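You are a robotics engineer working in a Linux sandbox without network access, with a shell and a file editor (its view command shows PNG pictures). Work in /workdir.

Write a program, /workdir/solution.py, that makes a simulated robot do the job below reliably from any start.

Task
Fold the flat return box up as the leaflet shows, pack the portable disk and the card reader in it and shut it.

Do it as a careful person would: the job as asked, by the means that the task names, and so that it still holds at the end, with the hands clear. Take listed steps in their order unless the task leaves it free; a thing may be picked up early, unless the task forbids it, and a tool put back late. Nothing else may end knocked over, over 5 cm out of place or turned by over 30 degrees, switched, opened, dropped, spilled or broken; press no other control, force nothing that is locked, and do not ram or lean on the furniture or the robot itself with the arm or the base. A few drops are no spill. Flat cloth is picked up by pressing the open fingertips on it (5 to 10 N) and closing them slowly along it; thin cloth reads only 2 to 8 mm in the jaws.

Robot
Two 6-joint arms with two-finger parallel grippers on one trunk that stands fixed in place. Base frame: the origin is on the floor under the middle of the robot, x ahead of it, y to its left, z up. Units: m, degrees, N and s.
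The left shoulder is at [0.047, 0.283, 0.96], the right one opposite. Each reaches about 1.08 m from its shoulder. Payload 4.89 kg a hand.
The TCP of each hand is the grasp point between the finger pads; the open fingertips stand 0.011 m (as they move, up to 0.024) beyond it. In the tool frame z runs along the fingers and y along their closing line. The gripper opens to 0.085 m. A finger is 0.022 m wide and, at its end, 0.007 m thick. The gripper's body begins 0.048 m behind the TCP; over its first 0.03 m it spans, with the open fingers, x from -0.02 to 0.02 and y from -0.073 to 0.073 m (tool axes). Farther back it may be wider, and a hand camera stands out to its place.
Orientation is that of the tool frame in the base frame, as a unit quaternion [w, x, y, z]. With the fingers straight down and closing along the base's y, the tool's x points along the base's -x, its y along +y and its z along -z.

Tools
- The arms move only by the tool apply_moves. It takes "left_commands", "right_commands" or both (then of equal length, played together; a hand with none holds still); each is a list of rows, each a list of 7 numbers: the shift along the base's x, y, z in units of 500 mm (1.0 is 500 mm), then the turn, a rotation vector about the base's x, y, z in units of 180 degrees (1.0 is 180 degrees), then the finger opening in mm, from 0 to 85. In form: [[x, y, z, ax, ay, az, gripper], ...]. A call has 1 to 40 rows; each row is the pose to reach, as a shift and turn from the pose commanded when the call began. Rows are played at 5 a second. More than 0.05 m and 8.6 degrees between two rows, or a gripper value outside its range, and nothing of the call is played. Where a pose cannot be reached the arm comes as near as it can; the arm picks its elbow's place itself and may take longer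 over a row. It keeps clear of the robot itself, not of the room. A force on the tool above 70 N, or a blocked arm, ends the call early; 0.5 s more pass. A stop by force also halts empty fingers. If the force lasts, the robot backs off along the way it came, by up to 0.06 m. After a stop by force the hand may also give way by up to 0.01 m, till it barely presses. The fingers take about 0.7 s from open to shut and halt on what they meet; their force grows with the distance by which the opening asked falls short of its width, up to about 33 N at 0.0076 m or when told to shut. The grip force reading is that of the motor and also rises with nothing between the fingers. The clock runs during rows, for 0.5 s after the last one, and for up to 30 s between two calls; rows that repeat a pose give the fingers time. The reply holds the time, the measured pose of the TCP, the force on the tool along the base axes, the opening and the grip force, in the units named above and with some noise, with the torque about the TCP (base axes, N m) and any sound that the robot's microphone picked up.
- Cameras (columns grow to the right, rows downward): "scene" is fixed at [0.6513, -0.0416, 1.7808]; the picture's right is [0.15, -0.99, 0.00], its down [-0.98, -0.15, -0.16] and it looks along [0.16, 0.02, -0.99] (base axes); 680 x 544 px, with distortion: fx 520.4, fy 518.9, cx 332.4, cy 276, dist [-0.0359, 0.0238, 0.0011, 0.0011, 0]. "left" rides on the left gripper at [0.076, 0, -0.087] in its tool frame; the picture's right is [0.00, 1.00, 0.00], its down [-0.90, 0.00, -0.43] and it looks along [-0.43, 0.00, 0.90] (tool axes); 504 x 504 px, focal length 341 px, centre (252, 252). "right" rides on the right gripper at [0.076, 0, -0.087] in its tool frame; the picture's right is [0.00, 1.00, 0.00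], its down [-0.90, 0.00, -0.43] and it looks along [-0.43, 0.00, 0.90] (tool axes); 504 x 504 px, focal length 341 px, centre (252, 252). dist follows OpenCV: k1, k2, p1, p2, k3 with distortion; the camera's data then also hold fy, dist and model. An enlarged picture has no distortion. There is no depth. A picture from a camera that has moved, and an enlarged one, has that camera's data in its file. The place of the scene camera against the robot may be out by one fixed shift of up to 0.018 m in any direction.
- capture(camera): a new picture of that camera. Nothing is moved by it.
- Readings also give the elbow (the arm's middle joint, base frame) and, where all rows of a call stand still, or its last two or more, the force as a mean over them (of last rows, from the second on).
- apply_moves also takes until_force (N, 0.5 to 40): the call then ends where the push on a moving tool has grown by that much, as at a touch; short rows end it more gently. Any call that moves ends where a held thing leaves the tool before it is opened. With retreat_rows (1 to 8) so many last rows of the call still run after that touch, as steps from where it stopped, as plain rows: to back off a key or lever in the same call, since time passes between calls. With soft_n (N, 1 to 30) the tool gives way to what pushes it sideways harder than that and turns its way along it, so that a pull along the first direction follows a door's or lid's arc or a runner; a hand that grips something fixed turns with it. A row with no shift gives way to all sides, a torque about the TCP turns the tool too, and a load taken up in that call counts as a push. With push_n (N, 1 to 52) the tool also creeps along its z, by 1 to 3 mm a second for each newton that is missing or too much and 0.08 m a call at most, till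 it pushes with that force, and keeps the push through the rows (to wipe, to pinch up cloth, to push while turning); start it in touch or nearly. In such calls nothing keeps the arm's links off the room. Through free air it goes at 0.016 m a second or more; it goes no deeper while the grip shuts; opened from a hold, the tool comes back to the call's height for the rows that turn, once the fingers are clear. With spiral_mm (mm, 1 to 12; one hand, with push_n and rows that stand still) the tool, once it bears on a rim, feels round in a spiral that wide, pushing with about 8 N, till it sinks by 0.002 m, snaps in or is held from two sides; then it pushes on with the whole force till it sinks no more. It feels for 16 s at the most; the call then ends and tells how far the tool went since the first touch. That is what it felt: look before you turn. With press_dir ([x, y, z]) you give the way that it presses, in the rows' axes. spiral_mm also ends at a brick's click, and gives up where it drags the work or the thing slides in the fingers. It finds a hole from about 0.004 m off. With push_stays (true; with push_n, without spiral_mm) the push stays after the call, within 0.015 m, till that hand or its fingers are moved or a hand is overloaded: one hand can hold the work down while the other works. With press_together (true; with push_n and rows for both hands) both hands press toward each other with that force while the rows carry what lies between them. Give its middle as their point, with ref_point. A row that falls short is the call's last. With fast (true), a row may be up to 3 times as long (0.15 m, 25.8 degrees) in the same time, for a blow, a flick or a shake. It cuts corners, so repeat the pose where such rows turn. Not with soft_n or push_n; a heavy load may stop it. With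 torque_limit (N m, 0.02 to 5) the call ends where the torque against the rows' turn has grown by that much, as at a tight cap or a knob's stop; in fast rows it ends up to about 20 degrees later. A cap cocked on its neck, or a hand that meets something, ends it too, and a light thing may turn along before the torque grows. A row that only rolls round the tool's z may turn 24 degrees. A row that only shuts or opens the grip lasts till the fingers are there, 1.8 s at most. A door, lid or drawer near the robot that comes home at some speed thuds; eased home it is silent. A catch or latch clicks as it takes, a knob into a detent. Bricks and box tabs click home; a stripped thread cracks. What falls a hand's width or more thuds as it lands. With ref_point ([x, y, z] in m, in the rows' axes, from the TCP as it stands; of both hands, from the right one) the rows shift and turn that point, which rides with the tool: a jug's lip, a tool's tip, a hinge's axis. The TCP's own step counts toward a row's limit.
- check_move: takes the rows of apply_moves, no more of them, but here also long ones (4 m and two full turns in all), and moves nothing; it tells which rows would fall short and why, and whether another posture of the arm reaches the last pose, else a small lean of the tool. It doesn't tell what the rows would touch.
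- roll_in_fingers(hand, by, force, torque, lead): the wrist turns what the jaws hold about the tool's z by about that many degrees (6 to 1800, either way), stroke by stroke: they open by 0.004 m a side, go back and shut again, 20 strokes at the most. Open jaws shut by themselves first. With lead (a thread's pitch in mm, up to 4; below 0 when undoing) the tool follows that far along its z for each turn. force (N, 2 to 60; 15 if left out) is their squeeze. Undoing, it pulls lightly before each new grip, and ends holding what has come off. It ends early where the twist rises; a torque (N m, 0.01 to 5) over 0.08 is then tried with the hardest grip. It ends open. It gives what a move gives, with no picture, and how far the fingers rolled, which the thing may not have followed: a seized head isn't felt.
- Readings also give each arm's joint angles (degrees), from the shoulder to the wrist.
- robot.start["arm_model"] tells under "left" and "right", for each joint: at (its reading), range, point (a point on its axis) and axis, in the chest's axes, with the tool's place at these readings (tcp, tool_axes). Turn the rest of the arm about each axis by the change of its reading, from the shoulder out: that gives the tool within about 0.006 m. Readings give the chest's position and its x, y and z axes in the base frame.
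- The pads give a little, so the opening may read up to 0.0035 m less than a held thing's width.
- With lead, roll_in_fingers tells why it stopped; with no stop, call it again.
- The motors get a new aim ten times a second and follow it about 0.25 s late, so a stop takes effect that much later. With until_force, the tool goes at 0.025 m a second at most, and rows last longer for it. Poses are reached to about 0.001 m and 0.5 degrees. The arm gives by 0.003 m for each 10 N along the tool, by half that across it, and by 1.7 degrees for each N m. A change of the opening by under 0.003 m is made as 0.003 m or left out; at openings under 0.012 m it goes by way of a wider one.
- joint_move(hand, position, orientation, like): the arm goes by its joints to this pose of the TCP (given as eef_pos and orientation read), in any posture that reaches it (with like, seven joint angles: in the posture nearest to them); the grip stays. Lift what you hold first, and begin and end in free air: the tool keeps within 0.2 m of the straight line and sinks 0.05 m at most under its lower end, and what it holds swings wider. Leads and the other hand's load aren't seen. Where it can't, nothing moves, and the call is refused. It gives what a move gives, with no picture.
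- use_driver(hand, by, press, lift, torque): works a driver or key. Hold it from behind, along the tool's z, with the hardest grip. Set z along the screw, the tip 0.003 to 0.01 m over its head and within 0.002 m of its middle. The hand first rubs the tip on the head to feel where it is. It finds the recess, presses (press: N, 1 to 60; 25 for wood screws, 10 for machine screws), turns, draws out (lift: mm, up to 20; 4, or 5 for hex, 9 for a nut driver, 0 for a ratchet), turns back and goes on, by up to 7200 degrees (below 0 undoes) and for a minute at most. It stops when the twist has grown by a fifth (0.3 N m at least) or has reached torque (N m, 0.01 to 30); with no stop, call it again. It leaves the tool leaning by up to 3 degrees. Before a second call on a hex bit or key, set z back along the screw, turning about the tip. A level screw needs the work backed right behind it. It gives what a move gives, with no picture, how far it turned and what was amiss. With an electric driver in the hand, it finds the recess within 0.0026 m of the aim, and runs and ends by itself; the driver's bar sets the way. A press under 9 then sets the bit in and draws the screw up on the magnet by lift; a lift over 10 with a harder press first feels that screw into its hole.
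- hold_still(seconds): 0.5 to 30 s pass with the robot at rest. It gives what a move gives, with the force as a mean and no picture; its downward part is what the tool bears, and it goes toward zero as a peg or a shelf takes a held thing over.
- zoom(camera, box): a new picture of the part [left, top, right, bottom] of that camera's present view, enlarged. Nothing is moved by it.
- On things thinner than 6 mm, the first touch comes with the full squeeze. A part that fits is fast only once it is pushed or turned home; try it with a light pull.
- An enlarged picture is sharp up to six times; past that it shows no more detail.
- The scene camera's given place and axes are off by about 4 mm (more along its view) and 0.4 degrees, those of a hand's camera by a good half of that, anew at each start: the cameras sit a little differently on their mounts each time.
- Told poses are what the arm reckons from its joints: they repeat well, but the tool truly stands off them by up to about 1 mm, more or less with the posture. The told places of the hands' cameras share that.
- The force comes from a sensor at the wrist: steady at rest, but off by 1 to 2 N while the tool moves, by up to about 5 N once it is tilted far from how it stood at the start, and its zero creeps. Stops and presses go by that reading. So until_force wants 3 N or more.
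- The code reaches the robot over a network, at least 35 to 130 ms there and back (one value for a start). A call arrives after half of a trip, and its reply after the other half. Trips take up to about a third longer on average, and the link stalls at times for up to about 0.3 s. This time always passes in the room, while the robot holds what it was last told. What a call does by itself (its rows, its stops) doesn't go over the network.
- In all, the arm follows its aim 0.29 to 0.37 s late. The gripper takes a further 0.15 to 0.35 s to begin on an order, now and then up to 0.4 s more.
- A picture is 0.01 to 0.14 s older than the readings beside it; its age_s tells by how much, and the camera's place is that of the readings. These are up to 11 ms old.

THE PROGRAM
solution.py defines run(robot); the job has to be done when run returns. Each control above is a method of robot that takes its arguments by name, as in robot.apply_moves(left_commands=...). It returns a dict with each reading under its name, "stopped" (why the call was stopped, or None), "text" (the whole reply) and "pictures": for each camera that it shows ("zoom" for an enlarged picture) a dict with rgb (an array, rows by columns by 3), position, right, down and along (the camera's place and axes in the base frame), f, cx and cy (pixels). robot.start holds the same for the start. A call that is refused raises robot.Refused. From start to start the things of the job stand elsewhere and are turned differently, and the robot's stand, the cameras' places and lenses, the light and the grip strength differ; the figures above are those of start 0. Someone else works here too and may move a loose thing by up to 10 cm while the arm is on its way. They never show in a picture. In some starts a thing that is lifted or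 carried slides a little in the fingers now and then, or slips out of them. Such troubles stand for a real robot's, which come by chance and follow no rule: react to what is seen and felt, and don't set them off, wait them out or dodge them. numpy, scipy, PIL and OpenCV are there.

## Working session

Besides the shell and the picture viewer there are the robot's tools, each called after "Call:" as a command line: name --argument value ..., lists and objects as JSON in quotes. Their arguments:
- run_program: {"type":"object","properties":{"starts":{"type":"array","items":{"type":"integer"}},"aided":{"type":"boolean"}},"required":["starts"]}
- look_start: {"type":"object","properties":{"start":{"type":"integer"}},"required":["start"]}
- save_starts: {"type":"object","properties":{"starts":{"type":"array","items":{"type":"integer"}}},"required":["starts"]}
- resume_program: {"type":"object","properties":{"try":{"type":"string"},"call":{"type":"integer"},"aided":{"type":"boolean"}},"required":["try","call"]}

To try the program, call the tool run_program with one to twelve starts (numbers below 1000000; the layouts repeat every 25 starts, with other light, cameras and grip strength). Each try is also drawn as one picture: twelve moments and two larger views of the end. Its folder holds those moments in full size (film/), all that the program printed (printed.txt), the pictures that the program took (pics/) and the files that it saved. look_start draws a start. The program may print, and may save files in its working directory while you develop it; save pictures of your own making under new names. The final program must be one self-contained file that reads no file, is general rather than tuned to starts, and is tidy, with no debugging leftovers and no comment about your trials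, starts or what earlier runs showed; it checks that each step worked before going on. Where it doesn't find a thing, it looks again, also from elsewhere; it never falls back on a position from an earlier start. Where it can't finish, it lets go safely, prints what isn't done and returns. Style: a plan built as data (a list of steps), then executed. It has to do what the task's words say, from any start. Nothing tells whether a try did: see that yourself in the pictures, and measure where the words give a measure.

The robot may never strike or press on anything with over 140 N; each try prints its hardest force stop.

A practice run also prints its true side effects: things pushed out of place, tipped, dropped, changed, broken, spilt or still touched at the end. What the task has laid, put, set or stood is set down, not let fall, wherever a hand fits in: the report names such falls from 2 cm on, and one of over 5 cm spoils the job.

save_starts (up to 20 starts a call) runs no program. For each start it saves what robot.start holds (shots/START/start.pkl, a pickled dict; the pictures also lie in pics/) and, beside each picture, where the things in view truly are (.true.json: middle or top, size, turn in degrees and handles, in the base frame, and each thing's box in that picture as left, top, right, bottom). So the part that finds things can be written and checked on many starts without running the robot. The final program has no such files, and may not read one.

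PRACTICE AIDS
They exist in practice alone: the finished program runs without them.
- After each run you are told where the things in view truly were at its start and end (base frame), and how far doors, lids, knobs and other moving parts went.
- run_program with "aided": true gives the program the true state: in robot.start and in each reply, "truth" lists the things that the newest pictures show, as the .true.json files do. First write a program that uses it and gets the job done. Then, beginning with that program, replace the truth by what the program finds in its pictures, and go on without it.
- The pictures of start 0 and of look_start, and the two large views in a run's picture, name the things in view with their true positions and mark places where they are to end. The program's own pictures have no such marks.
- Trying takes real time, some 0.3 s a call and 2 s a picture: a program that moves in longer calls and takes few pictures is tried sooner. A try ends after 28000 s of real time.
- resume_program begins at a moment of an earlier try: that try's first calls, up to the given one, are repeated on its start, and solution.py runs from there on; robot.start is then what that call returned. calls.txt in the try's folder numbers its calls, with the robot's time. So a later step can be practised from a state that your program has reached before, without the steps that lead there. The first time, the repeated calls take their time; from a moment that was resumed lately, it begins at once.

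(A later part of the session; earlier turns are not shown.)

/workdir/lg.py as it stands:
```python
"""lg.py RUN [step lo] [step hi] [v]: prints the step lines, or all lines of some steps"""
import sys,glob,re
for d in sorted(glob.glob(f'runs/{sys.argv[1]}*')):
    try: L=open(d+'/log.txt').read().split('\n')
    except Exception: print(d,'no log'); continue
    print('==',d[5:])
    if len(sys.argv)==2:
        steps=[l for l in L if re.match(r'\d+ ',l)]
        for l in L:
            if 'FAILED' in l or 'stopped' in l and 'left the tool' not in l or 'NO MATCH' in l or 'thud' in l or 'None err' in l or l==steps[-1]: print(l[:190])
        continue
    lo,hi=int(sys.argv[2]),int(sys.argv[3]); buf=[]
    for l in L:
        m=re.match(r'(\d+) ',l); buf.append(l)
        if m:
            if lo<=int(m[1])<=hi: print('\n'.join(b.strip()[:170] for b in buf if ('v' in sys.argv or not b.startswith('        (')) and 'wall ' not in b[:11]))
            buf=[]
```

View /workdir/runs/062_start2012/film.png

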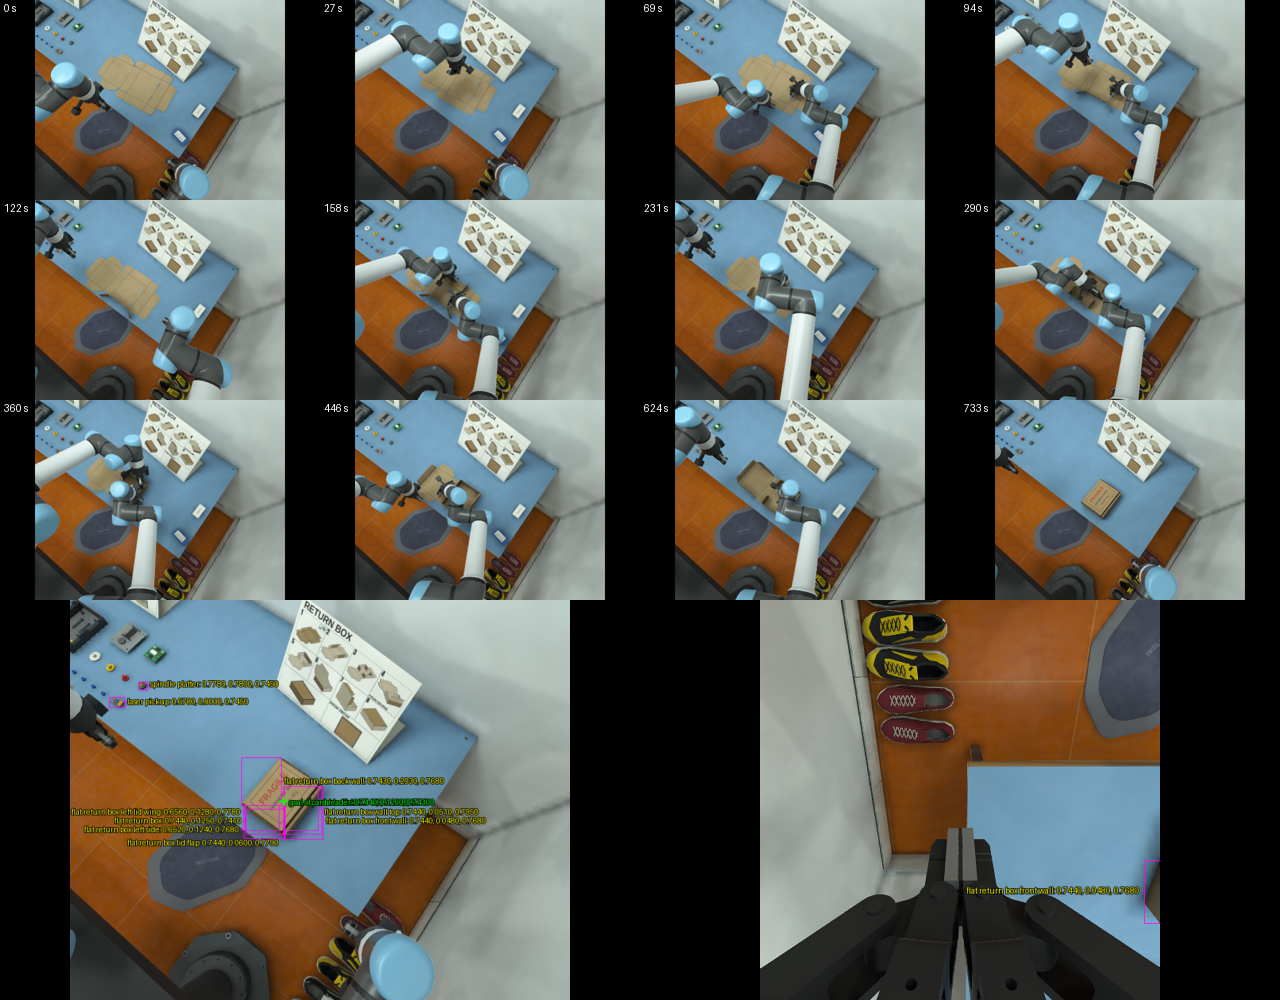

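```bash
cd /workdir && sed -n 760,1180p solution.py
```

```text
    def pin(self, hold):
        """One hand pins the box, then the other measures it; gives that free hand."""
        hand = getattr(self, hold.hand)
        corner = -(PAD @ hold.axes.T)[:, 2].min()
        place = vec(*hold.spot, hold.height + corner)

        def pinned():
            return hand.pressing and np.linalg.norm(self.box.local(hand.tip) - place) < 9

        for _ in range(2):
            if not pinned():
                self.make_way(hand.other)
                hand.travel(self.pose(place + 63 * UP, hold.axes), 130, rest=0)
                if hand.touch(60, 10):
                    hand.go(hand.rise(110))
                else:
                    hand.press(32)
            self.look(hand.other, hold.eye)
            require(self.in_place(24), 'the box has been moved')
            if pinned():
                return hand.other
        raise Trouble('the box is not where it was seen')

    def back_off(self):
        """Lets go of everything and takes both hands clear."""
        for hand in sorted((self.left, self.right), key=lambda hand: hand.pressing):
            try:
                hand.settle()
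                if hand.holds:
                    hand.set_jaws(min(85, hand.gap + 16), rest=4)
                self.park(hand)
            except (Trouble, self.robot.Refused) as trouble:
                print(f'While backing off: {trouble}.')

# ------------------------------------------------------------------------- finding and placing

def survey(job):
    """Finds the blank and the table's height and edge, and calibrates the cameras on the blank."""
    box = job.box
    box.floor, job.mounts = USUAL_TABLE, {camera: np.zeros(6) for camera in MOUNT_DOUBT}
    for hand in (job.left, job.right):
        job.park(hand)
    score, box.pose = search(job.view('scene'), box, ALL_YAWS)
    for hand, spot in ((job.left, (720, 300)), (job.left, (720, 80)), (job.right, (720, -100))):
        if score < 0.6:
            job.park(hand.other)
            found = search(job.view_from(hand, vec(*spot), 330), box, ALL_YAWS)
            score, box.pose = max((score, box.pose), found, key=first)
    require(score > 0.45, 'the flat box is not to be seen')

    job.park(job.right)
    views = [job.view_from(job.left, box.at(0, 60, 0))]
    require(fit(views, box, reach=25, floor=20).share > 0.6, 'the flat box is not where it was')
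    near = box.at(0, 40, 0) - 50 * X
    job.left.travel(Pose(near + 14 * UP, posture(), 0))
    require(job.left.touch(24), 'the table is not where it was seen')
    touched = job.left.tip

    views = []
    for hand, y, height, roll in ((job.left, 60, 190, 0), (job.left, 130, 130, -90),
                                  (job.left, 20, 190, 90), (job.right, -60, 190, 0),
                                  (job.right, -90, 130, 90)):
        if hand is job.right:
            job.make_way(job.left)
        views.append(job.view_from(hand, box.at(0, 60, 0) + (y - 60) * Y, height, roll))
    job.park(job.right)
    views.append(job.view('scene'))
    box.floor = touched[2] - CARD + 0.3
    fit(views[:1], box, reach=12)
    require((np.abs(box.local(touched)[:2]) < (85, 150)).all(), 'the flat box has been moved')
    fit(views, box, reach=25, calibrate=True)
    require(fit(views, box, reach=6, calibrate=True).share > 0.8, 'the views of the box disagree')
    job.corner = table_corner(views, job.table)
    for item in job.items.values():
        item.floor = job.table
        score, pose = search(views[-1], item, HALF_YAWS)
        item.pose = pose if score > 0.7 else None


def bring(job, y):
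    """Slides the box, by a side that stands, to a place where both arms reach all they need to."""
    box = job.box
    goal = job.work_pose = vec(np.clip(765, job.corner[0] + 100, job.corner[0] + 140), y, 0)
    for _ in range(4):
        job.make_way(job.right)
        job.look(job.left, (0, 60))
        if job.in_place(12):
            return
        # The long end swings past the robot, where nothing stands, and keeps off the items.
        yaw = wrap(box.pose[2])
        yaw += 360 * (yaw < -90)
        x = job.corner[0] + 90 if abs(yaw) > 20 else goal[0]
        via = vec(x, y + 45 * (1 - np.cos(np.radians(yaw))), yaw)
        way = [vec(*box.pose[:2], yaw)]
        for stop in (via, vec(x, y, 0), goal):
            change = np.abs(stop - way[-1])
            way += list(between(way[-1], stop, int(max(*change[:2] / 15, change[2] / 4)) + 1))

        def grips(sx, roll):
            return [Pose(vec(*pose[:2], job.table) + turn(UP, pose[2]) @ (91.5 * sx, 0, 22.5),
                         posture(roll=pose[2] + roll), 0) for pose in way]

        def reached(hand, poses):
            joints, count = hand.arm.solve(poses[0]), 0
            while joints is not None and count < len(poses):
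                joints = hand.arm.solve(poses[count], joints)
                count += joints is not None
            return count

        standing = [sx for sx, side in SIDES.items() if box.angles[side] > 45]
        require(standing and box.angles['lid'] < 70, 'no side stands free to move the box by')
        options = [(reached(hand, grips(sx, roll)), hand, grips(sx, roll))
                   for hand, sx, roll in product((job.left, job.right), standing, (90, -90))]
        count, hand, poses = max(options, key=first)
        require(count > 1, 'the box is out of reach')
        job.make_way(hand.other)
        hand.travel(poses[0]._replace(grip=44))
        hand.set_jaws(0, rest=3)
        if 1 < hand.gap < 6:
            hand.go(*poses[1:count], rest=1, carrying=True)
            box.pose = way[count - 1]
        hand.set_jaws(36)
    raise Trouble('the box did not come to the work place')


# ------------------------------------------------------------------------------------- folding

SIDES = {-1: 'left side', 1: 'right side'}
# A crease springs back to about half of the angle that it is bent to, so panels are bent far over.
SIDE_BEND, EAR_BEND = 180, 188
# A point of a crease, the way out along the flat panel and the panel's width there.
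Crease = namedtuple('Crease', 'hinge out width')
# How a flat panel is creased: the finger's roll and load, how far it is bent, where it must stay.
Fold = namedtuple('Fold', 'part crease hold roll load bend least')

ON_FRONT = Hold('left', (0, -100), posture(90, 45, 0), (0, -150))
FROM_BACK = Hold('left', (0, 45), posture(90, 35, 0), (0, -110))
FROM_FRONT = Hold('right', (-15, -35), posture(-100, 40, -100), (0, 110))
BETWEEN_EARS = Hold('right', (0, -40), posture(-90, 35, 0), (0, 110))
ON_LID = Hold('right', (0, 160), posture(-100, 40, -100), (0, 260))
BY_FAR_WING = ON_LID._replace(eye=(110, 260))
IN_TRAY = Hold('right', (0, 15), posture(-100, 30, -100), (0, 150))
ON_RIDGE = Hold('right', (0, -65.3), posture(-90, 45, -90), (0, 90), RIM)

INNER_WALL = Fold('inner wall', Crease(vec(0, -133, CARD / 2), -Y, 55.2), ON_FRONT, 90, 15, 100, 28)
FLAP = Fold('flap', Crease(vec(0, 272.5, CARD / 2), Y, 46.5), ON_LID, -90, 16, 130, 50)
NEAR_WING = Fold('left wing', Crease(vec(-87, 222, CARD / 2), -X, 45.6), ON_LID, 0, 16, 170, 80)
FAR_WING = Fold('right wing', Crease(vec(87, 222, CARD / 2), X, 45.6), BY_FAR_WING, 0, 16, 170, 80)


def pry(job, hand, crease, axes, load):
    """Raises a flat panel a little: a fingertip presses on its edge and lifts it by friction."""
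    hinge, out, width = crease
    outward = job.box.axes @ out
    place = (hinge + out * (width + 15)) * (1, 1, 0)
    hand.travel(job.pose(place + 4 * UP, axes))
    # There is nothing to touch where the panel overhangs the table.
    place[2] = 0.4 + (job.box.local(hand.tip)[2] if hand.touch(10) else 0)
    hand.go(job.pose(place, axes), rest=2)
    unloaded, advance, push = hand.force, 5.5, 0
    while push < load - 1.2 and (place - hinge) @ out - advance > width - 2:
        place = place - out * advance
        hand.go(job.pose(place, axes), step=2, rest=2)
        push = (hand.force - unloaded) @ outward
        advance = 2.5 if push < 1.5 else (load - push) / 2.6
    give = max(push, 0) / 2.8

    def arc(angle):
        cos, sin, _ = heading(angle)
        return place + (width - give) * (sin * UP - (1 - cos) * out)

    hand.go(*(job.pose(arc(angle), axes) for angle in between(0, 38, 12)), rest=1)
    clear = (hinge + out * (width + 15)) * (1, 1, 0)
    away = arc(38) + out * (give + 2) - 3 * UP, clear + 10 * UP, clear + 2 * UP
    hand.go(*(job.pose(point, axes) for point in away), step=10)


def sweep(job, hand, crease, axes, bend):
    """Pushes a panel that has been pried up over to the angle `bend`, and lets it spring back."""
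    hinge, out, width = crease

    def on_face(radius, angle):
        cos, sin, _ = heading(angle)
        return hinge + out * (radius * cos + 1.5 * sin + 11) + UP * (radius * sin - 1.5 * cos)

    def at_edge(angle):
        point = on_face(width, angle) - 11 * UP - out * np.interp(angle, (30, 60), (2.5, 0))
        return vec(*point[:2], max(point[2], 1.5))

    way = [at_edge(angle) for angle in np.linspace(14, 90, 16)]
    way += [on_face(width - 11, angle) for angle in between(90, bend, int((bend - 90) / 7) + 1)]
    hand.go(*(job.pose(point, axes) for point in way), step=10, rest=2)
    way = [on_face(width - 11, angle) for angle in np.arange(bend - 12, 75, -12)]
    hand.go(*(job.pose(point, axes) for point in way + [way[-1] + 8 * out + 30 * UP]), step=20)


def fold_up(job, fold):
    """Creases a panel that lies on the table, so that it stays up."""
    axes = posture(roll=fold.roll)
    hand = job.pin(fold.hold)
    job.loose.add(fold.part)
    pry(job, hand, fold.crease, axes, fold.load)
    sweep(job, hand, fold.crease, axes, fold.bend)
    job.box.angles[fold.part] = fold.bend / 2 + 2
    views = job.view_box(hand, fold.hold.eye)
    least, _ = job.measure(views, fold.part)
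    job.match_box(views)
    require(least > 15 and job.box.angles[fold.part] > fold.least, f'the {fold.part} fell back')


def side_options(job, sx):
    """Ways to share the raising of a side between the hands, each with its merit."""
    for holder, sy, roll in product((job.right, job.left), (-1, 1), (0, 180)):
        worker, crease = holder.other.arm, Crease(vec(91.5 * sx, -25 * sy, CARD / 2), sx * X, 53.5)
        stops = crease.hinge + vec((72 * sx, 0, 0), (-35 * sx, 0, 15), (72 * sx, 0, 110))
        working = [worker.solve(job.pose(stop, posture(roll=roll))) for stop in stops]
        if any(joints is None for joints in working):
            continue
        eye = vec(55 * sx, -110 * sy) + 55 * job.box.axes[0, :2]
        for y, spin in product((35, 62), (-50, -35, -22, -10, 10, 22, 35, 50)):
            toward = 90 * sy + spin
            hold = Hold(holder.name, (-15 * sx, y * sy), posture(toward, 40, toward), eye)
            held = holder.arm.solve(job.pose((*hold.spot, 10), hold.axes))
            if held is not None:
                room = min(room_between(holder.arm.balls(held), worker.balls(joints))
                           for joints in working)
                merit = min(room, 25) + min(held[2], working[0][2], 40) / 4 - abs(spin) / 5 - y / 10
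                yield merit, Fold(SIDES[sx], crease, hold, roll, 13, SIDE_BEND, 62)


def raise_side(job, which):
    """Folds up the side that is nearest the robot, or the one that still lies flat."""
    if which == 'near':
        sx = min(SIDES, key=lambda sx: job.box.at(100 * sx, 0, 0)[0])
    else:
        sx = min(SIDES, key=lambda sx: job.box.angles[SIDES[sx]])
    options = list(side_options(job, sx))
    require(options, 'the side is out of reach')
    fold_up(job, max(options, key=first)[1])


def fold_ears(job, end):
    """Turns the two ears at one end of the sides inward."""
    box = job.box
    hold, sy = (FROM_BACK, -1) if end == 'front' else (FROM_FRONT, 1)
    hand = job.pin(hold)
    ears = {sx: side.replace('side', f'{end} ear') for sx, side in SIDES.items()}
    for sx, ear in ears.items():
        tilt = 0 if hand is job.left else 25 if sx > 0 else 8
        axes, height = posture(-135, tilt), 22 + 0.3 * tilt
        leaning = (height + 12) * np.cos(np.radians(min(box.angles[SIDES[sx]], 86)))
        hinge = vec(sx * (91.5 + leaning), 73.2 * sy, height)

        def at(angle):
            cos, sin, _ = heading(angle)
            along, across = vec(-sx * sin, sy * cos, 0), vec(sx * cos, sy * sin, 0)
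            return job.pose(hinge + 44 * along + across * (1.5 + bulge(axes, -across)), axes)

        hand.travel(at(-55), 100, rest=0)
        hand.go(*map(at, [*between(-55, EAR_BEND, 20), EAR_BEND, EAR_BEND, *range(140, 65, -15)]))
        box.angles[ear] = 81
    views = job.look(hand, hold.eye)
    for ear in ears.values():
        require(job.measure(views, ear, -40, 100)[1] > 60, f'the {ear} did not stay in')


def set_sides_upright(job):
    """Turning the ears leaves the sides leaning out; a push brings them back."""
    hand = job.pin(BETWEEN_EARS)
    for sx, side in SIDES.items():
        hand.travel(job.pose((135 * sx, 45, 38), posture()), 100, rest=0)
        hand.go(*(job.pose((x * sx, 45, 38), posture()) for x in (103, 103, 103, 125)), step=8)
        job.box.angles[side] += 7
    job.look(hand, BETWEEN_EARS.eye)
    require(all(job.box.angles[side] > 70 for side in SIDES.values()), 'the sides lean out')


# ------------------------------------------------------------------------------- the front wall

# The angles of the front wall, of the ridge and of the inner wall to the front wall; how far along
# the inner wall the leading finger bears; the opening; the hand's tilt.  Opening and tilt are such
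# that the trailing finger backs the front wall from half way up.
ROLLING = np.array([(0, 9, 102, 20, 0, 25), (25, 9, 100, 18, 0, 25), (50, 9, 97, 18, 0, 30),
                    (54, 9, 97, 18, 42, 30), (60, 9, 97, 19, 42, 52), (72, 9, 97, 20, 42, 55),
                    (88, 9, 97, 24, 42, 49), (88, 12, 120, 34, 38, 27), (88, 20, 140, 38, 32, 18),
                    (90, 40, 160, 40, 22, 6), (90, 80, 180, 42, 12, 0)], float)


def rolling_pose(job, wall, ridge, inner, radius, grip, tilt):
    angle = wall + inner
    axes = turn(X, tilt) @ posture(180, np.interp(angle, (130, 170), (0, 15)))
    face = slope(270 - angle)
    point = (vec(0, -76.5, CARD / 2) + 53.2 * slope(180 - wall) + 6.6 * slope(180 - wall - ridge)
             + radius * slope(180 - angle) + face * (CARD / 2 - (FINGER @ axes.T @ face).min()))
    return job.pose(point + axes @ (0, -grip / 2, shortening(grip)), axes, grip)


def lock_front(job):
    """Raises the front wall, rolls the inner wall over the ears and presses its tabs home."""
    box, left = job.box, job.left
    right = job.pin(FROM_BACK)
    states = ROLLING.copy()
    if 'front wall' in job.loose:
        states[:, 0] = states[:, 0].clip(45)
    job.loose.add('front wall')
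    box.angles.update({'front wall': 45, 'inner wall': 70})
    under = rolling_pose(job, *states[0])
    right.travel(moved(under, box.axes @ (0, -60, -9)), rest=0)
    right.go(under, step=8, rest=1)
    for start, end in zip(states, states[1:]):
        count = int(np.abs(end - start)[[0, 2, 4, 5]].sum() / 6) + 1
        poses = [rolling_pose(job, *state) for state in between(start, end, count)]
        right.go(*poses, step=10, rest=1)
    pinch = job.pose((0, -73.2, box.local(right.aim.tip)[2]), posture(180, 15))
    right.go(pinch, rest=4)
    require(7.5 < right.gap < 11.5, 'the double wall is not between the fingers')
    box.angles.update({'front wall': 90, 'ridge': 88, 'inner wall': 92})

    # One hand presses on the ridge while the other squeezes the double wall until both tabs click.
    right.set_jaws(12, rest=3)
    axes = posture(45, 25, -45)
    left.go(left.rise(90), job.pose((45, -20, 90), axes), job.pose((45, -74, 66), axes), rest=1)
    left.press(35)
    for _ in range(3):
        if job.clicks < 2:
            right.set_jaws(0, rest=4)
            right.set_jaws(12, rest=4)
    require(job.clicks >= 2, 'the tabs did not click home')
    right.set_jaws(30)
    left.go(left.rise(100), job.pose((45, 60, 150), axes))
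    for side in SIDES.values():
        box.angles.update({side: 89, side.replace('side', 'front ear'): 90})
    job.loose.clear()


# -------------------------------------------------------------------------------------- the lid

LID_LENGTH = 143.1
# The lid's angle, how far along it the upper finger bears, and the hand's tilt.
TUCKING = [(57, 127, 10), (61, 124, 14), (63, 118, 17), (66, 106, 17), (70, 101, 19), (75, 102, 20),
           (78, 105, 20), (84, 107, 5), (90.3, 107, -6)]
SPRUNG_BACK = {'back wall': 47, 'lid': 36, 'flap': 60}


def on_lid(wall, lid, along, off=0):
    """A point so far along the lid and so far outside it, for these angles of the two creases."""
    crease = vec(0, 76.5, CARD / 2) + 52.9 * slope(wall)
    return crease + along * slope(wall + lid) + off * slope(wall + lid - 90)


def on_flap(wall, lid, flap, along):
    return on_lid(wall, lid, LID_LENGTH) + along * slope(wall + lid + flap)


def lift_lid(job):
    """Creases the back wall by lifting the lid at its flap; a pull keeps the lid straight."""
    box = job.box
    hand = job.pin(IN_TRAY)
    wall, lid = box.angles['back wall'], box.angles['lid']
    flap = np.clip(box.angles['flap'], 55, 75)

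    def pinch(wall, lid, flap, pull, grip=0, along=20):
        return job.pose(on_flap(wall, lid, flap, along) + pull * slope(wall),
                        posture(90, 90 - wall - lid - flap), grip)

    states = [(wall, lid, flap, 0), (wall + lid + 5, 0, flap, 3), (55, 0, 60, 3), (82, 0, 48, 3),
              (55, 0, 60, 2), (36, 0, flap, 0)]
    hand.travel(pinch(*states[0], grip=40, along=90), rest=0)
    hand.go(pinch(*states[0], grip=40), step=20, rest=1)
    hand.set_jaws(0, rest=4)
    require(1.5 < hand.gap < 5, 'the flap is not between the fingers')
    job.loose |= {'back wall', 'lid'}
    hand.go(*(pinch(*state) for state in through(states, 8)), rest=1, carrying=True)
    hand.set_jaws(50, rest=3)
    hand.go(pinch(*states[-1], grip=50, along=90))
    hand.headroom = 230
    box.angles.update({'back wall': 32, 'lid': 3})
    views = job.view_box(hand, IN_TRAY.eye)
    job.measure(views, 'back wall', 0, 90)
    job.match_box(views)
    require(box.angles['back wall'] > 18, 'the lid did not stay raised')


def shut(job):
    """Pushes the lid over, tucks its flap in behind the front wall and presses it down."""
    box, right, grip = job.box, job.right, 40
    left = job.pin(ON_RIDGE)

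    def by_its_end(wall):
        point = on_lid(wall, 0, LID_LENGTH, 1.5) - 25 * slope(70) - 11 * slope(160)
        return job.pose(point, posture(90, 20, -90))

    def on_its_face(wall, lid, along, tilt):
        axes = posture(90, tilt, -90)
        return job.pose(touching(on_lid(wall, lid, along, 1.5), slope(wall + lid - 90), axes), axes)

    def astride(lid, along, tilt):
        """One finger bears on the lid, so far along it, and the other on the flap."""
        axes = turn(X, tilt) @ posture()
        point = on_lid(90, lid, along, 1.5) + axes @ (0, -grip / 2, shortening(grip))
        return job.pose(point, axes, grip)

    def via(axes, *points):
        return [job.pose((0, *point), axes) for point in points]

    left.travel(*via(posture(90, 20, -90), (335, 45)), rest=0)
    left.go(*map(by_its_end, np.linspace(15, 70, 14)), step=15)
    states = [*between((72, 0, 118, 20), (90, 0, 70, 35), 8),
              *between((90, 0, 70, 35), (90, 58, 55, 40), 14)]
    left.go(*(on_its_face(*state) for state in states), step=15, rest=2)
    box.angles.update(SPRUNG_BACK)

    # The right hand takes the lid over, and the left one backs the box while the flap goes in.
    over, bearing_on = astride(*TUCKING[0]), astride(*TUCKING[1])
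    right.ease_off(22)
    right.go(*via(ON_RIDGE.axes, (-115, 75), (-115, 135)), raised(over, 25), step=20)
    right.go(over, bearing_on, step=8, rest=1)
    behind = posture(90, 40, -90)
    left.go(*via(behind, (36, 106), (110, 100), (110, 50)),
            job.pose(touching(vec(0, 78.5, 48), Y, behind), behind), step=20, rest=1)
```

```bash
cd /workdir && sed -n 1180,1570p solution.py
```

```text
            job.pose(touching(vec(0, 78.5, 48), Y, behind), behind), step=20, rest=1)
    poses = [astride(*state) for state in through(TUCKING[1:], 3)]
    require(not right.go(*poses[:-3], step=3, until_force=16), 'the flap did not go in')
    right.go(*poses[-3:], step=2, rest=3, until_force=25)
    left.go(*via(behind, (110, 55), (120, 110)), step=20)
    right.go(raised(right.aim, 30), step=6)
    job.make_way(left)

    box.angles.update({'back wall': 89, 'lid': 91, 'flap': 89})
    views = job.view_box(right, (0, -110))
    if not (job.match_box(views) and job.measure(views, 'lid', 0, 96)[0] > 82
            and box.angles['back wall'] > 80):
        box.angles.update(SPRUNG_BACK)
        raise Trouble('the lid did not stay down')


# ------------------------------------------------------------------------------------- packing

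TRAY = vec(93, 79)         # half the tray's outer size
CARRY_HEIGHT = 72.0
LONG_TILT = 55.0           # the hand's lean for the longest reach
SURE, LIKELY = 0.58, 0.48  # scores of the search for an item
LOOKOUTS = [(760, -120), (930, -120), (780, -260), (930, -280), (950, 80)]
Grasp = namedtuple('Grasp', 'tilt flip pose')


def in_tray(job, item):
    return item.pose is not None and keeps_off(job.box, TRAY, item.at(0, 0, 0)) < 0


def seen(job, item, view):
    """Finds an item in a view from nearby, on the table or in the tray."""
    score, item.pose = search(view, item, HALF_YAWS)
    if score > SURE and (in_tray(job, item) or fit([view], item, reach=6).share > 0.6):
        return True
    item.pose = None
    return False


def found_near(job, item, spot):
    """Looks at a spot, and again from right above the item if that shows off to one side."""
    for _ in range(3):
        if not seen(job, item, job.view_down(spot)):
            return False
        if np.linalg.norm((item.pose - spot)[:2]) < 40:
            break
        spot = item.pose
    return True


def found(job, item):
    """Looks where the item was last seen, then from the ceiling, and then all over the table."""
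    job.make_way(job.left)
    if item.pose is not None and found_near(job, item, item.pose):
        return True
    for spot in [None, job.box.pose] + LOOKOUTS:
        if spot is None:
            job.park(job.right)
            job.park(job.left)
        view = job.view('scene') if spot is None else job.view_down(vec(*spot))
        score, pose = search(view, item, HALF_YAWS)
        if score > LIKELY and found_near(job, item, pose):
            return True
    return False


def locate(job, item):
    require(found(job, item), f'the {item.name} is not to be seen')


def clear_of_others(job, item, points, gap):
    return all(keeps_off(other, other.half, points) > gap for other in job.items.values()
               if other is not item and other.pose is not None and other.place is None)


def gripping(item, foot, toward, tilt, flip):
    """The hand across an item whose foot is at this point, leaning along the item's length."""
    axes = posture(toward, tilt, toward + flip)
    cos, sin, _ = heading(tilt)
    reach = (8.5 - 11 * sin) / cos + shortening(item.width)
    return Pose(foot + 10 * UP + reach * axes[:, 2], axes, item.width + 22)


def laying(job, item, x, tilt, flip):
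    """The hand holding an item lengthwise on the floor of the tray."""
    return gripping(item, job.box.at(x, 3, CARD), job.box.pose[2] - 90, tilt, flip)._replace(grip=0)


def find_grasp(job, item, shift=0):
    """The most upright grasp that the arm reaches and that leaves the fingers room, or None."""
    foot = item.at(0, 0, 0) + shift
    for (tilt, flip), end in product(((15, 0), (15, 180), (25, 0), (25, 180), (35, 0)), (0, 180)):
        pose = gripping(item, foot, item.pose[2] + end, tilt, flip)
        fingers, knuckles = (
            pose.tip + np.array(list(product((-13, 0, 13), (-side, side), [-up]))) @ pose.axes.T
            for side, up in ((pose.grip / 2 + 12, 12), (pose.grip / 2 + 33, 55)))
        if (clear_of_others(job, item, fingers, 2) and keeps_off(job.box, TRAY, knuckles) > 2
                and reaches(job.right, pose, raised(pose, 90), laying(job, item, 22, tilt, flip))):
            return Grasp(tilt, flip, pose)
    return None


def reaches(hand, *poses):
    """Whether the arm gets to these poses with its elbow still bent."""
    return all(joints is not None and joints[2] > 15 for joints in map(hand.arm.solve, poses))


def out_of_the_way(job, item, shift=0, margin=0):
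    """Whether an item keeps off the strip of table on which the box is worked."""
    points = item.outline(shift)
    return ((points[:, 1] < -12 - margin) | (points[:, 0] > job.work_pose[0] + 135 + margin)).all()


def homeward(job, item):
    return bearing(job.right.arm.points[0] - item.at(0, 0, 0))


def has_room(job, item, pose):
    """Whether the fingers, in this pose, keep off the box and the other item."""
    side = pose.grip / 2 + 12
    fingers = pose.tip + np.array(list(product((-13, 13), (-side, side), [0]))) @ pose.axes.T
    return clear_of_others(job, item, fingers, 2) and keeps_off(job.box, TRAY, fingers) > 22


def come_down(job, item, pose):
    """Lowers the fingers beside an item."""
    job.make_way(job.left)
    job.right.travel(raised(pose, 22), 90, rest=0)
    require(not job.right.touch(22, 6), f'the {item.name} is not where it was seen')


def free_shifts(job, item, good):
    """The lengths and headings of the ways along which an item can slide to a good place."""
    square = product(range(30, 200, 20), item.pose[2] + np.arange(0, 360, 90))
    aslant = product(range(50, 260, 20), homeward(job, item) + vec(0, -25, 25, -50, 50, 90))
    for length, toward in [*square, *aslant]:
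        shift = length * heading(toward)
        swept = np.vstack([item.outline(part * shift) for part in between(0, 1, 6)])
        on_table = (item.outline(shift)[:, :2].min(0) > job.corner + 8).all()
        if (on_table and clear_of_others(job, item, swept, 6)
                and keeps_off(job.box, TRAY, swept) > 4 and good(shift)):
            yield length, toward


def push(job, item, length, toward):
    """Pushes an item from behind with two fingertips; tells whether the arm could get there."""
    hand, middle, way, grip = job.right, item.at(0, 0, 0), heading(toward), 24
    depth = ((middle - item.outline()) @ way).max()
    for tilt, flip in ((0, 0), (0, 180), (25, 0), (25, 180), (38, 0), (48, 0), (56, 0)):
        axes = posture(toward, tilt, toward + flip)
        cos, sin, _ = heading(tilt)
        height = 4.5 + 11 * sin - shortening(grip) * cos
        touch = middle + height * UP - way * (depth + (11 + (item.thickness - height) * sin) / cos)
        start, stop = (Pose(touch + way * by, axes, grip) for by in (-9, length))
        if has_room(job, item, start) and reaches(hand, raised(start, 90), start, stop):
            come_down(job, item, start)
            hand.go(stop, step=10, rest=1)
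            hand.go(moved(stop, -6 * way))
            item.pose = item.pose + length * way
            return True
    return False


def drag(job, item, length, toward):
    """Takes an item by its near end and drags it; tells whether the arm could get there."""
    hand, shift = job.right, length * heading(toward)
    near = homeward(job, item) + wrap(item.pose[2] - homeward(job, item), 180)
    for skew, depth in product((0, -10, 10, -20, 20, -30, 30, -40, 40), (36, 28, 20, 14)):
        foot = item.at(0, 0, 0) + (item.half[0] - depth) * heading(near)
        start = gripping(item, foot, near + skew, LONG_TILT, 0)._replace(grip=85)
        stop = moved(start, shift)
        if has_room(job, item, start) and reaches(hand, raised(start, 90), start, stop):
            come_down(job, item, start)
            hand.set_jaws(0, rest=4)
            if hand.holds:
                hand.go(moved(hand.aim, shift), step=15, rest=1)
                item.pose = item.pose + shift
            hand.set_jaws(85, rest=4)
            return True
    return False


def swivel(job, item):
    """Turns an item that lies crosswise to the arm, by a push on its far end."""
    hand, home = job.right, homeward(job, item)
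    far = home + wrap(item.pose[2] - home, 180) + 180
    outward = heading(far + 90 * np.sign(wrap(home + 180 - far)))
    touch = item.at(0, 0, 11) + (item.half[0] - 10) * heading(far) - item.half[1] * outward
    for length, skew in product((30, 20), (-15, 15, -25, 25)):
        axes = posture(home + skew, LONG_TILT, home + skew)
        start, stop = (Pose(touch + (by - bulge(axes, outward)) * outward, axes, 0)
                       for by in (-8, length))
        if (has_room(job, item, start) and has_room(job, item, moved(stop, item.width * outward))
                and reaches(hand, raised(start, 90), start, stop)):
            come_down(job, item, start)
            hand.go(stop, step=8, rest=1)
            hand.go(start)
            return True
    return False


def slide(job, item, good):
    """Moves an item along the table toward a good place, in the simplest way that the arm has."""
    shifts = []
    for shift in free_shifts(job, item, good):
        if push(job, item, *shift):
            return
        shifts.append(shift)
    require(shifts and (any(drag(job, item, *shift) for shift in shifts[:8]) or swivel(job, item)),
            f'the {item.name} cannot be moved to a better place')


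def clear_work_place(job):
    """Pushes away any item that lies where the box's front is to be worked."""
    for item in job.items.values():
        for _ in range(3):
            if item.pose is None or out_of_the_way(job, item, margin=4):
                break
            locate(job, item)
            if out_of_the_way(job, item):
                break
            slide(job, item, lambda shift: (out_of_the_way(job, item, shift, 12)
                                            and find_grasp(job, item, shift)))
            locate(job, item)
        else:
            raise Trouble(f'the {item.name} is in the way')


def take(job, item):
    """Grips an item on the table; one that can't be gripped where it lies is pushed first."""
    hand = job.right
    for _ in range(7):
        grasp = find_grasp(job, item)
        if grasp is None:
            slide(job, item, lambda shift: (find_grasp(job, item, shift)
                                            and find_grasp(job, item, 0.75 * shift)))
        else:
            hand.travel(raised(grasp.pose, 40), 90)
            expected = item.pose
            match = fit([job.view('right')], item, reach=8)
            if match.share > 0.6 and (np.abs(item.pose - expected) < 5).all():
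                hand.go(raised(grasp.pose, 18))
                if not hand.touch(18, 6):
                    hand.set_jaws(0, rest=4)
                    require(abs(hand.gap + 1.5 - item.width) < 4,
                            f'the {item.name} is not between the fingers')
                    return grasp
        locate(job, item)
    raise Trouble(f'the {item.name} could not be gripped')


def set_down(job, item, grasp, x):
    """Carries the item into the tray and lets go once it rests; else it is put back."""
    hand, goal = job.right, laying(job, item, x, grasp.tilt, grasp.flip)
    try:
        above = raised(goal, CARRY_HEIGHT - CARD)
        hand.go(raised(hand.aim, CARRY_HEIGHT), moved(above, job.box.axes @ (0, -140, 0)), above,
                step=25, rest=1, carrying=True)
        require(hand.holds, f'the {item.name} slipped out')
        hand.touch(CARRY_HEIGHT + 1, 6, carrying=True)
        require(hand.tip[2] - goal.tip[2] < 26, f'the {item.name} does not go into the box')
    except Trouble:
        hand.set_jaws(0, rest=3)
        if hand.holds:
            hand.travel(raised(grasp.pose, 20)._replace(grip=0), CARRY_HEIGHT + 10)
            hand.touch(24, 6)
        raise
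    hand.set_jaws(item.width + 9, rest=4)
    hand.go(moved(hand.aim, -80 * hand.aim.axes[:, 2]), step=25)


def look_in_tray(job, item):
    """Measures the tray anew, and the place of an item in it."""
    view = job.view_down(job.box.pose)
    if not job.match_box([view]):
        job.look(job.right, (0, -40))
        view = job.view_down(job.box.pose)
    item.place = None
    require(seen(job, item, view) and in_tray(job, item), f'the {item.name} is not in the box')
    item.place = job.box.local(item.outline())


def hemmed_in(job, item):
    """Whether an item lies outside the box but too near it to be gripped."""
    return (not in_tray(job, item) and keeps_off(job.box, TRAY, item.outline()) < 50
            and find_grasp(job, item) is None)


def at_front_wall(job, item):
    return in_tray(job, item) and job.box.local(item.outline())[:, 1].min() < -62


def draw_in(job, item):
    """Draws an item that lies at the front wall, or on it, to the middle of the tray."""
    hand, (x, y, _) = job.right, job.box.local(item.at(0, 0, 0))
    height, grip = (np.interp(y, (-70, -25), ends) for ends in ((48, 5), (85, item.width + 16)))
    hand.travel(job.pose((x, -42, 85), posture(-90, 15, -90), grip), 110)
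    hand.touch(85 - height, 6)
    hand.set_jaws(0, rest=4)
    if hand.holds:
        hand.go(moved(hand.aim, job.box.axes @ (0, 3 - y, 0)), step=6, rest=1)
        hand.touch(height, 10)
    hand.set_jaws(item.width + 9, rest=4)
    hand.go(raised(hand.aim, 80), step=25)


def pack(job, name):
    """Lays an item in the tray, lengthwise and beside whatever is there already."""
    item = job.items[name]
    if not found(job, item) or hemmed_in(job, item):
        bring(job, PACKING_Y + 90)
        locate(job, item)
    if not in_tray(job, item):
        taken = [other.place[:, 0].mean() for other in job.items.values()
                 if other is not item and other.place is not None]
        set_down(job, item, take(job, item), -24 * np.sign(taken[0]) if taken else 22)
    elif at_front_wall(job, item):
        draw_in(job, item)
    if job.work_pose[1] != PACKING_Y:
        bring(job, PACKING_Y)
        job.make_way(job.left)
    look_in_tray(job, item)
    require(not at_front_wall(job, item), f'the {name} leaves no room for the flap')


def push_aside(job, name):
    """Moves an item toward a side of the tray, so that the fingers have room beside it."""
    item, hand, axes = job.items[name], job.right, posture(-90, 15, -90)
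    job.make_way(job.left)
    for _ in range(3):
        if item.place is not None:
            x, y, _ = item.place.T
            sx = 1 if x.mean() > 0 else -1
            near, far = (sx * x).min(), (sx * x).max()
            shift = min(21 - near, 76 - far)
            if shift < 6:
                return
            start, stop = (job.pose((sx * (near - 11 + by), y.mean(), 9), axes)
                           for by in (-8, shift))
            hand.travel(raised(start, 20), 90, rest=0)
            if not hand.touch(20, 6):
                hand.go(stop, step=5, rest=1)
                hand.go(stop._replace(tip=(stop.tip + start.tip) / 2))
        look_in_tray(job, item)
    raise Trouble(f'the {name} does not move aside')


# ------------------------------------------------------------------------------------- the plan

Step = namedtuple('Step', 'name action arguments', defaults=[()])
PLAN = [
    Step('find the flat box', survey),
    Step('fold up the near side', raise_side, ['near']),
    Step('bring the box within reach', bring, [FOLDING_Y]),
    Step('fold up the other side', raise_side, ['other']),
    Step('turn the back ears in', fold_ears, ['back']),
    Step('turn the front ears in', fold_ears, ['front']),
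    Step('set the sides upright', set_sides_upright),
    Step('clear the work place', clear_work_place),
    Step('crease the inner wall', fold_up, [INNER_WALL]),
    Step('lock the front wall', lock_front),
    Step('bring the lid within reach', bring, [PACKING_Y]),
    Step('crease the flap', fold_up, [FLAP]),
    Step('crease the near wing', fold_up, [NEAR_WING]),
    Step('crease the far wing', fold_up, [FAR_WING]),
    Step('raise the lid', lift_lid),
    Step('pack the portable disk', pack, ['portable disk']),
    Step('make room beside the disk', push_aside, ['portable disk']),
    Step('pack the card reader', pack, ['card reader']),
    Step('shut the box', shut),
]
TRIES = 4


def run(robot):
    job = Job(robot)
    for done, step in enumerate(PLAN):
        for tried in range(TRIES):
            try:
                if tried and job.work_pose is not None:
                    bring(job, job.work_pose[1])
                step.action(job, *step.arguments)
                break
            except (Trouble, robot.Refused) as trouble:
                print(f'Could not {step.name}: {trouble}.')
                job.back_off()
        else:
            print('Not done:', '; '.join(left.name for left in PLAN[done:]) + '.')
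            return
    job.back_off()
    print('Done.')
```

```bash
cd /workdir && ls runs/062_start2012/pics | tail -8; cat x3.py; cat dev.py | head -120; python3 lg.py 062_start2012 266 290 | cut -c1-220
```

```text
300_right.json
300_right.png
310_right.json
310_right.png
315_left.json
315_left.png
330_right.json
330_right.png
_go2=Hand.go; ON=[0]
def show(h):
    j=h.job; T={}
    for c in('right','scene'): j.robot.capture(camera=c); T.update(j.robot.fresh)
    F=j.box.axes.T@h.force
    print(h.name[0],j.box.local(h.tip),F,f'{h.gap:.1f}',' '.join(f"{short(k)} {t['now']:.1f}" for k,t in sorted(T.items()) if short(k) in('bw','lid','lf')))
    return F
def go2(h,*a,**k):
    if k.get('until_force')==16 and not FAST:
        ON[0]=1
        for i,p in enumerate(a):
            r=_go(h,p,step=3,rest=1)
            if i>=5 and show(h)[2]>14: return True
        return False
    if k.get('until_force')==16: ON[0]=1
    r=_go2(h,*a,**k)
    if ON[0]: show(h)
    return r
Hand.go=go2
FAST=0

# ======== dev only
import sys, pickle, json, time, base64, traceback
from PIL import Image
np.set_printoptions(precision=1,suppress=True,linewidth=200)
PIV={'back wall':(0,76.5),'front wall':(0,-76.5),'left side':(-91.5,0),'right side':(91.5,0),'':(0,0)}
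FLAT={'lid':(0,129.4),'lid flap':(0,272.5),'left lid wing':(-87,201.3),'right lid wing':(87,201.3)}
class Spy:
    def __init__(s,r): s.r=r; s.n=CALL0; s.T={}; s.A={}; s.start=r.start; s.Refused=r.Refused; s.pics=[]; s.fresh={}
    def __getattr__(s,k):
        f=getattr(s.r,k)
        def g(**kw):
            t0=time.time(); r=f(**kw); s.n+=1; WALL[k=='apply_moves']+=time.time()-t0
            if k in('capture','zoom'):
                s.fresh={}
                if 'truth' in r:
                    tr=r['truth']
                    for t in (tr['things'] if isinstance(tr,dict) else tr): s.fresh[t['name'].replace('flat return box','').strip()]=t
                    s.T.update(s.fresh)
                s.pics.append((s.n,kw.get('camera'),list(r['pictures'].values())[0],s.fresh,s.state()))
            if r.get('stopped') and 'as much as was asked' not in r['stopped']: LOG(f'   [{s.n}] stopped: '+r['stopped'][:110])
            if r.get('heard'): LOG(f'   [{s.n}] heard {r["heard"]}')
            return r
        return g
    def state(s):
        j=s.job
        return pickle.dumps({**{k:v for k,v in j.__dict__.items() if k not in('robot','reading','left','right','box','items')},
          'box':(j.box.pose,j.box.floor,j.box.angles),'items':{k:(i.pose,i.floor) for k,i in j.items.items()},'places':{k:i.place for k,i in j.items.items()},
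          'hands':{h.name:(tuple(h.aim),h.pressing,h.headroom) for h in (j.left,j.right)}})
LINES=[]; WALL=[0,0]; T00=time.time()
def LOG(t,loud=True):
    LINES.append(t)
    if loud and LOUD: print(t)
def truepose(T):
    A=[];B=[]
    flat=all(k in T and abs(T[k]['now'])<1 for k in('back wall','lid'))
    for k,v in {**PIV,**(FLAT if flat else {})}.items():
        if k in T: A.append(v); B.append((T[k].get('pivot') or T[k].get('centre'))[:2])
    if len(A)<3: return None
    A=np.array(A); B=1000*np.array(B); a=A-A.mean(0); b=B-B.mean(0)
    yaw=np.degrees(np.arctan2((a[:,0]*b[:,1]-a[:,1]*b[:,0]).sum(),(a*b).sum()))
    return vec(*(B.mean(0)-turn(UP,yaw)[:2,:2]@A.mean(0)),yaw)
def short(k): return ''.join(w[0] for w in k.split())+('' if len(k)>3 else 'id')
def angles(T): return ' '.join(f"{short(k)} {t['now']:.0f}" for k,t in sorted(T.items()) if abs(t.get('now',0))>1.5)
def report(job,tag):
    spy=job.robot; tp=truepose(spy.fresh)
    e='' if tp is None or job.box.pose is None else f'err {wrap(job.box.pose-tp)}'
    LOG(f'   [{spy.n}] {tag} {job.box.pose} {e} | {angles(spy.fresh)}',False)
    return e
_match=Job.match_box
def match_box(job,views,*a,**k):
    r=_match(job,views,*a,**k); report(job,('match ' if r else 'NO MATCH ')+views[0].camera[0]+' '+' '.join(f'{short(h)} {job.box.angles[h]:.0f}' for h in sorted(job.loose))); return r
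Job.match_box=match_box
_measure=Job.measure
def measure(job,views,hinge,*a,**k):
    r=_measure(job,views,hinge,*a,**k); LOG(f'      {hinge} {r[0]:.0f}..{r[1]:.0f}',False); return r
Job.measure=measure
_seen=seen
def seen(job,item,view):
    r=_seen(job,item,view); t=job.robot.fresh.get(item.name); e=''
    if t and r: e=np.r_[item.pose[:2]-1000*np.array(t['centre'][:2]),wrap(item.pose[2]-t['yaw'],180)]
    LOG(f'   [{job.robot.n}] seen {item.name} {item.pose} err {e} '+(f'in box {job.box.local(item.at(0,0,0))}' if r and in_tray(job,item) else ''),False); return r
_go=Hand.go; TRACING=[0]
def peek(j):
    T={}; n=len(j.robot.pics)
    for c in ('scene','left','right'): j.robot.capture(camera=c); T.update(j.robot.fresh)
    del j.robot.pics[n:]
    tp=truepose(T); LOG('            T '+' '.join(f"{short(k)} {t['now']:.0f}" for k,t in sorted(T.items()) if 'now' in t and short(k) in TRACING[0])+('' if tp is None else f' moved {wrap(tp-j.box.pose)}'),False)
def go(h,*a,**k):
    j=h.job
    if TRACING[0] and len(a)>SPLIT and 'until_force' not in k:
        for i in range(0,len(a),SPLIT): r=go(h,*a[i:i+SPLIT],**{**k,'rest':max(1,k.get('rest',0))})
        return r
    r=_go(h,*a,**k)
    if j.box.pose is not None: LOG(f'        ({j.robot.n}) {sys._getframe(1).f_code.co_name} {h.name[0]} {j.box.local(h.tip)} F {j.box.axes.T@h.force} gap {h.gap:.1f}'+(' touch' if r else ''),False)
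    if TRACING[0]: peek(j)
    return r
Hand.go=go
_room=room_between; ROOM=[1e3]
_apart=Hand.keep_apart
def keep_apart(h,rows):
    global room_between
    def rb(a,b): r=_room(a,b); ROOM[0]=min(ROOM[0],r); return r
    room_between=rb
    try: _apart(h,rows)
    finally: room_between=_room
Hand.keep_apart=keep_apart
_run=run; _init=Job.__init__
def run(robot):
    global STATE,CALL0
    steps=range(len(PLAN))[FIRST:LAST]
    if robot.start['clock']<1:
        STATE=''; CALL0=0; steps=range(len(PLAN))[:LAST]
    elif ONLY: steps=ONLY
    if STATE:
        model=robot.start.get('arm_model') or pickle.loads(base64.b64decode(MODEL))
        robot.start={**robot.hold_still(seconds=0.5),'arm_model':model}
    spy=Spy(robot); spy.n+=bool(STATE)
    def init(job,r):
        _init(job,r); spy.job=job
        pickle.dump(robot.start['arm_model'],open('model.pkl','wb'))
        if STATE:
            st=pickle.loads(base64.b64decode(STATE))
            job.box.pose,job.box.floor,job.box.angles=st.pop('box')
            for k,v in st.pop('items').items(): job.items[k].pose,job.items[k].floor=v
            for k,v in st.pop('places',{}).items(): job.items[k].place=v
            for k,(aim,p,hr) in st.pop('hands').items(): h=getattr(job,k); h.aim=Pose(*aim); h.pressing=p; h.headroom=hr
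            job.__dict__.update(st)
    Job.__init__=init
    states={}
    def wrapstep(i,st):
        def act(job,*a):
            TRACING[0]=TRACE.get(i); ROOM[0]=1e3; states.setdefault(i,(spy.n,spy.state()))
            try: st.action(job,*a)
            except Exception as e:
                LOG(f'{i} {st.name} FAILED [{spy.n}] {e!r} line {[f.lineno for f in traceback.extract_tb(e.__traceback__)[1:4]]}')
                if STOP: raise SystemExit
                raise
            if i==0:
                me=min(STARTS,key=lambda n:np.abs(wrap(job.box.pose-STARTS[n])).sum())
runs/062_start2012 no log
```

```bash
cd /workdir && cp solution.py solution_062.py && cp -r src src_062 && tail -22 runs/062_start2012/calls.txt | cut -c1-200; sed -n 120,200p dev.py; python3 - <<'E'
from PIL import Image
im=Image.new('RGB',(1008,504))
for i,r in enumerate(('2012','2016')):
    import glob
    f=sorted(glob.glob(f'runs/062_start{r}/pics/*right.png'))[-1]
    im.paste(Image.open(f).convert('RGB'),(504*i,0))
im.save('cmp_end.png')
E
```

```text
265 667.2 s capture
266 671.1 s apply_moves
267 675.8 s apply_moves
268 679.0 s apply_moves
269 682.4 s apply_moves
270 682.4 s capture
271 687.2 s apply_moves
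272 691.5 s apply_moves
273 697.0 s apply_moves
274 698.1 s apply_moves
275 702.6 s apply_moves
276 704.7 s apply_moves
277 707.6 s apply_moves
278 713.8 s apply_moves
279 716.3 s apply_moves
280 718.8 s apply_moves
281 720.5 s apply_moves
282 725.0 s apply_moves
283 728.0 s apply_moves
284 728.0 s capture
285 730.4 s apply_moves
286 733.3 s apply_moves
                me=min(STARTS,key=lambda n:np.abs(wrap(job.box.pose-STARTS[n])).sum())
                globals().update(VAR.get(me,{})); LOG(f'layout {me} {VAR.get(me,"")}',False)
            states[i+1]=(spy.n,spy.state())
            tp=truepose(spy.fresh); e='' if tp is None else f'err {wrap(job.box.pose-tp)}'
            LOG(f'{i} {st.name[-16:]} [{spy.n}] {job.reading["clock"]:.0f}s room {ROOM[0]:.0f} {e} | {angles(spy.fresh)}')
            LOG(f'      wall {time.time()-T00:.0f} pics {WALL[0]:.0f} moves {WALL[1]:.0f} cpu {time.process_time():.0f}',False)
        return st._replace(action=act)
    PLAN[:]=[wrapstep(i,PLAN[i]) for i in steps]
    try:
        _run(spy)
        if EXTRA: EXTRA(spy.job)
    except SystemExit: pass
    finally:
        open('log.txt','w').write('\n'.join(LINES)+'\n'); pickle.dump(states,open('states.pkl','wb'))
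        if KEEP: pickle.dump([(n,c,{**p,'rgb':cv2.imencode('.png',p['rgb'])[1]},t,s) for n,c,p,t,s in spy.pics],open('pics.pkl','wb'))
```

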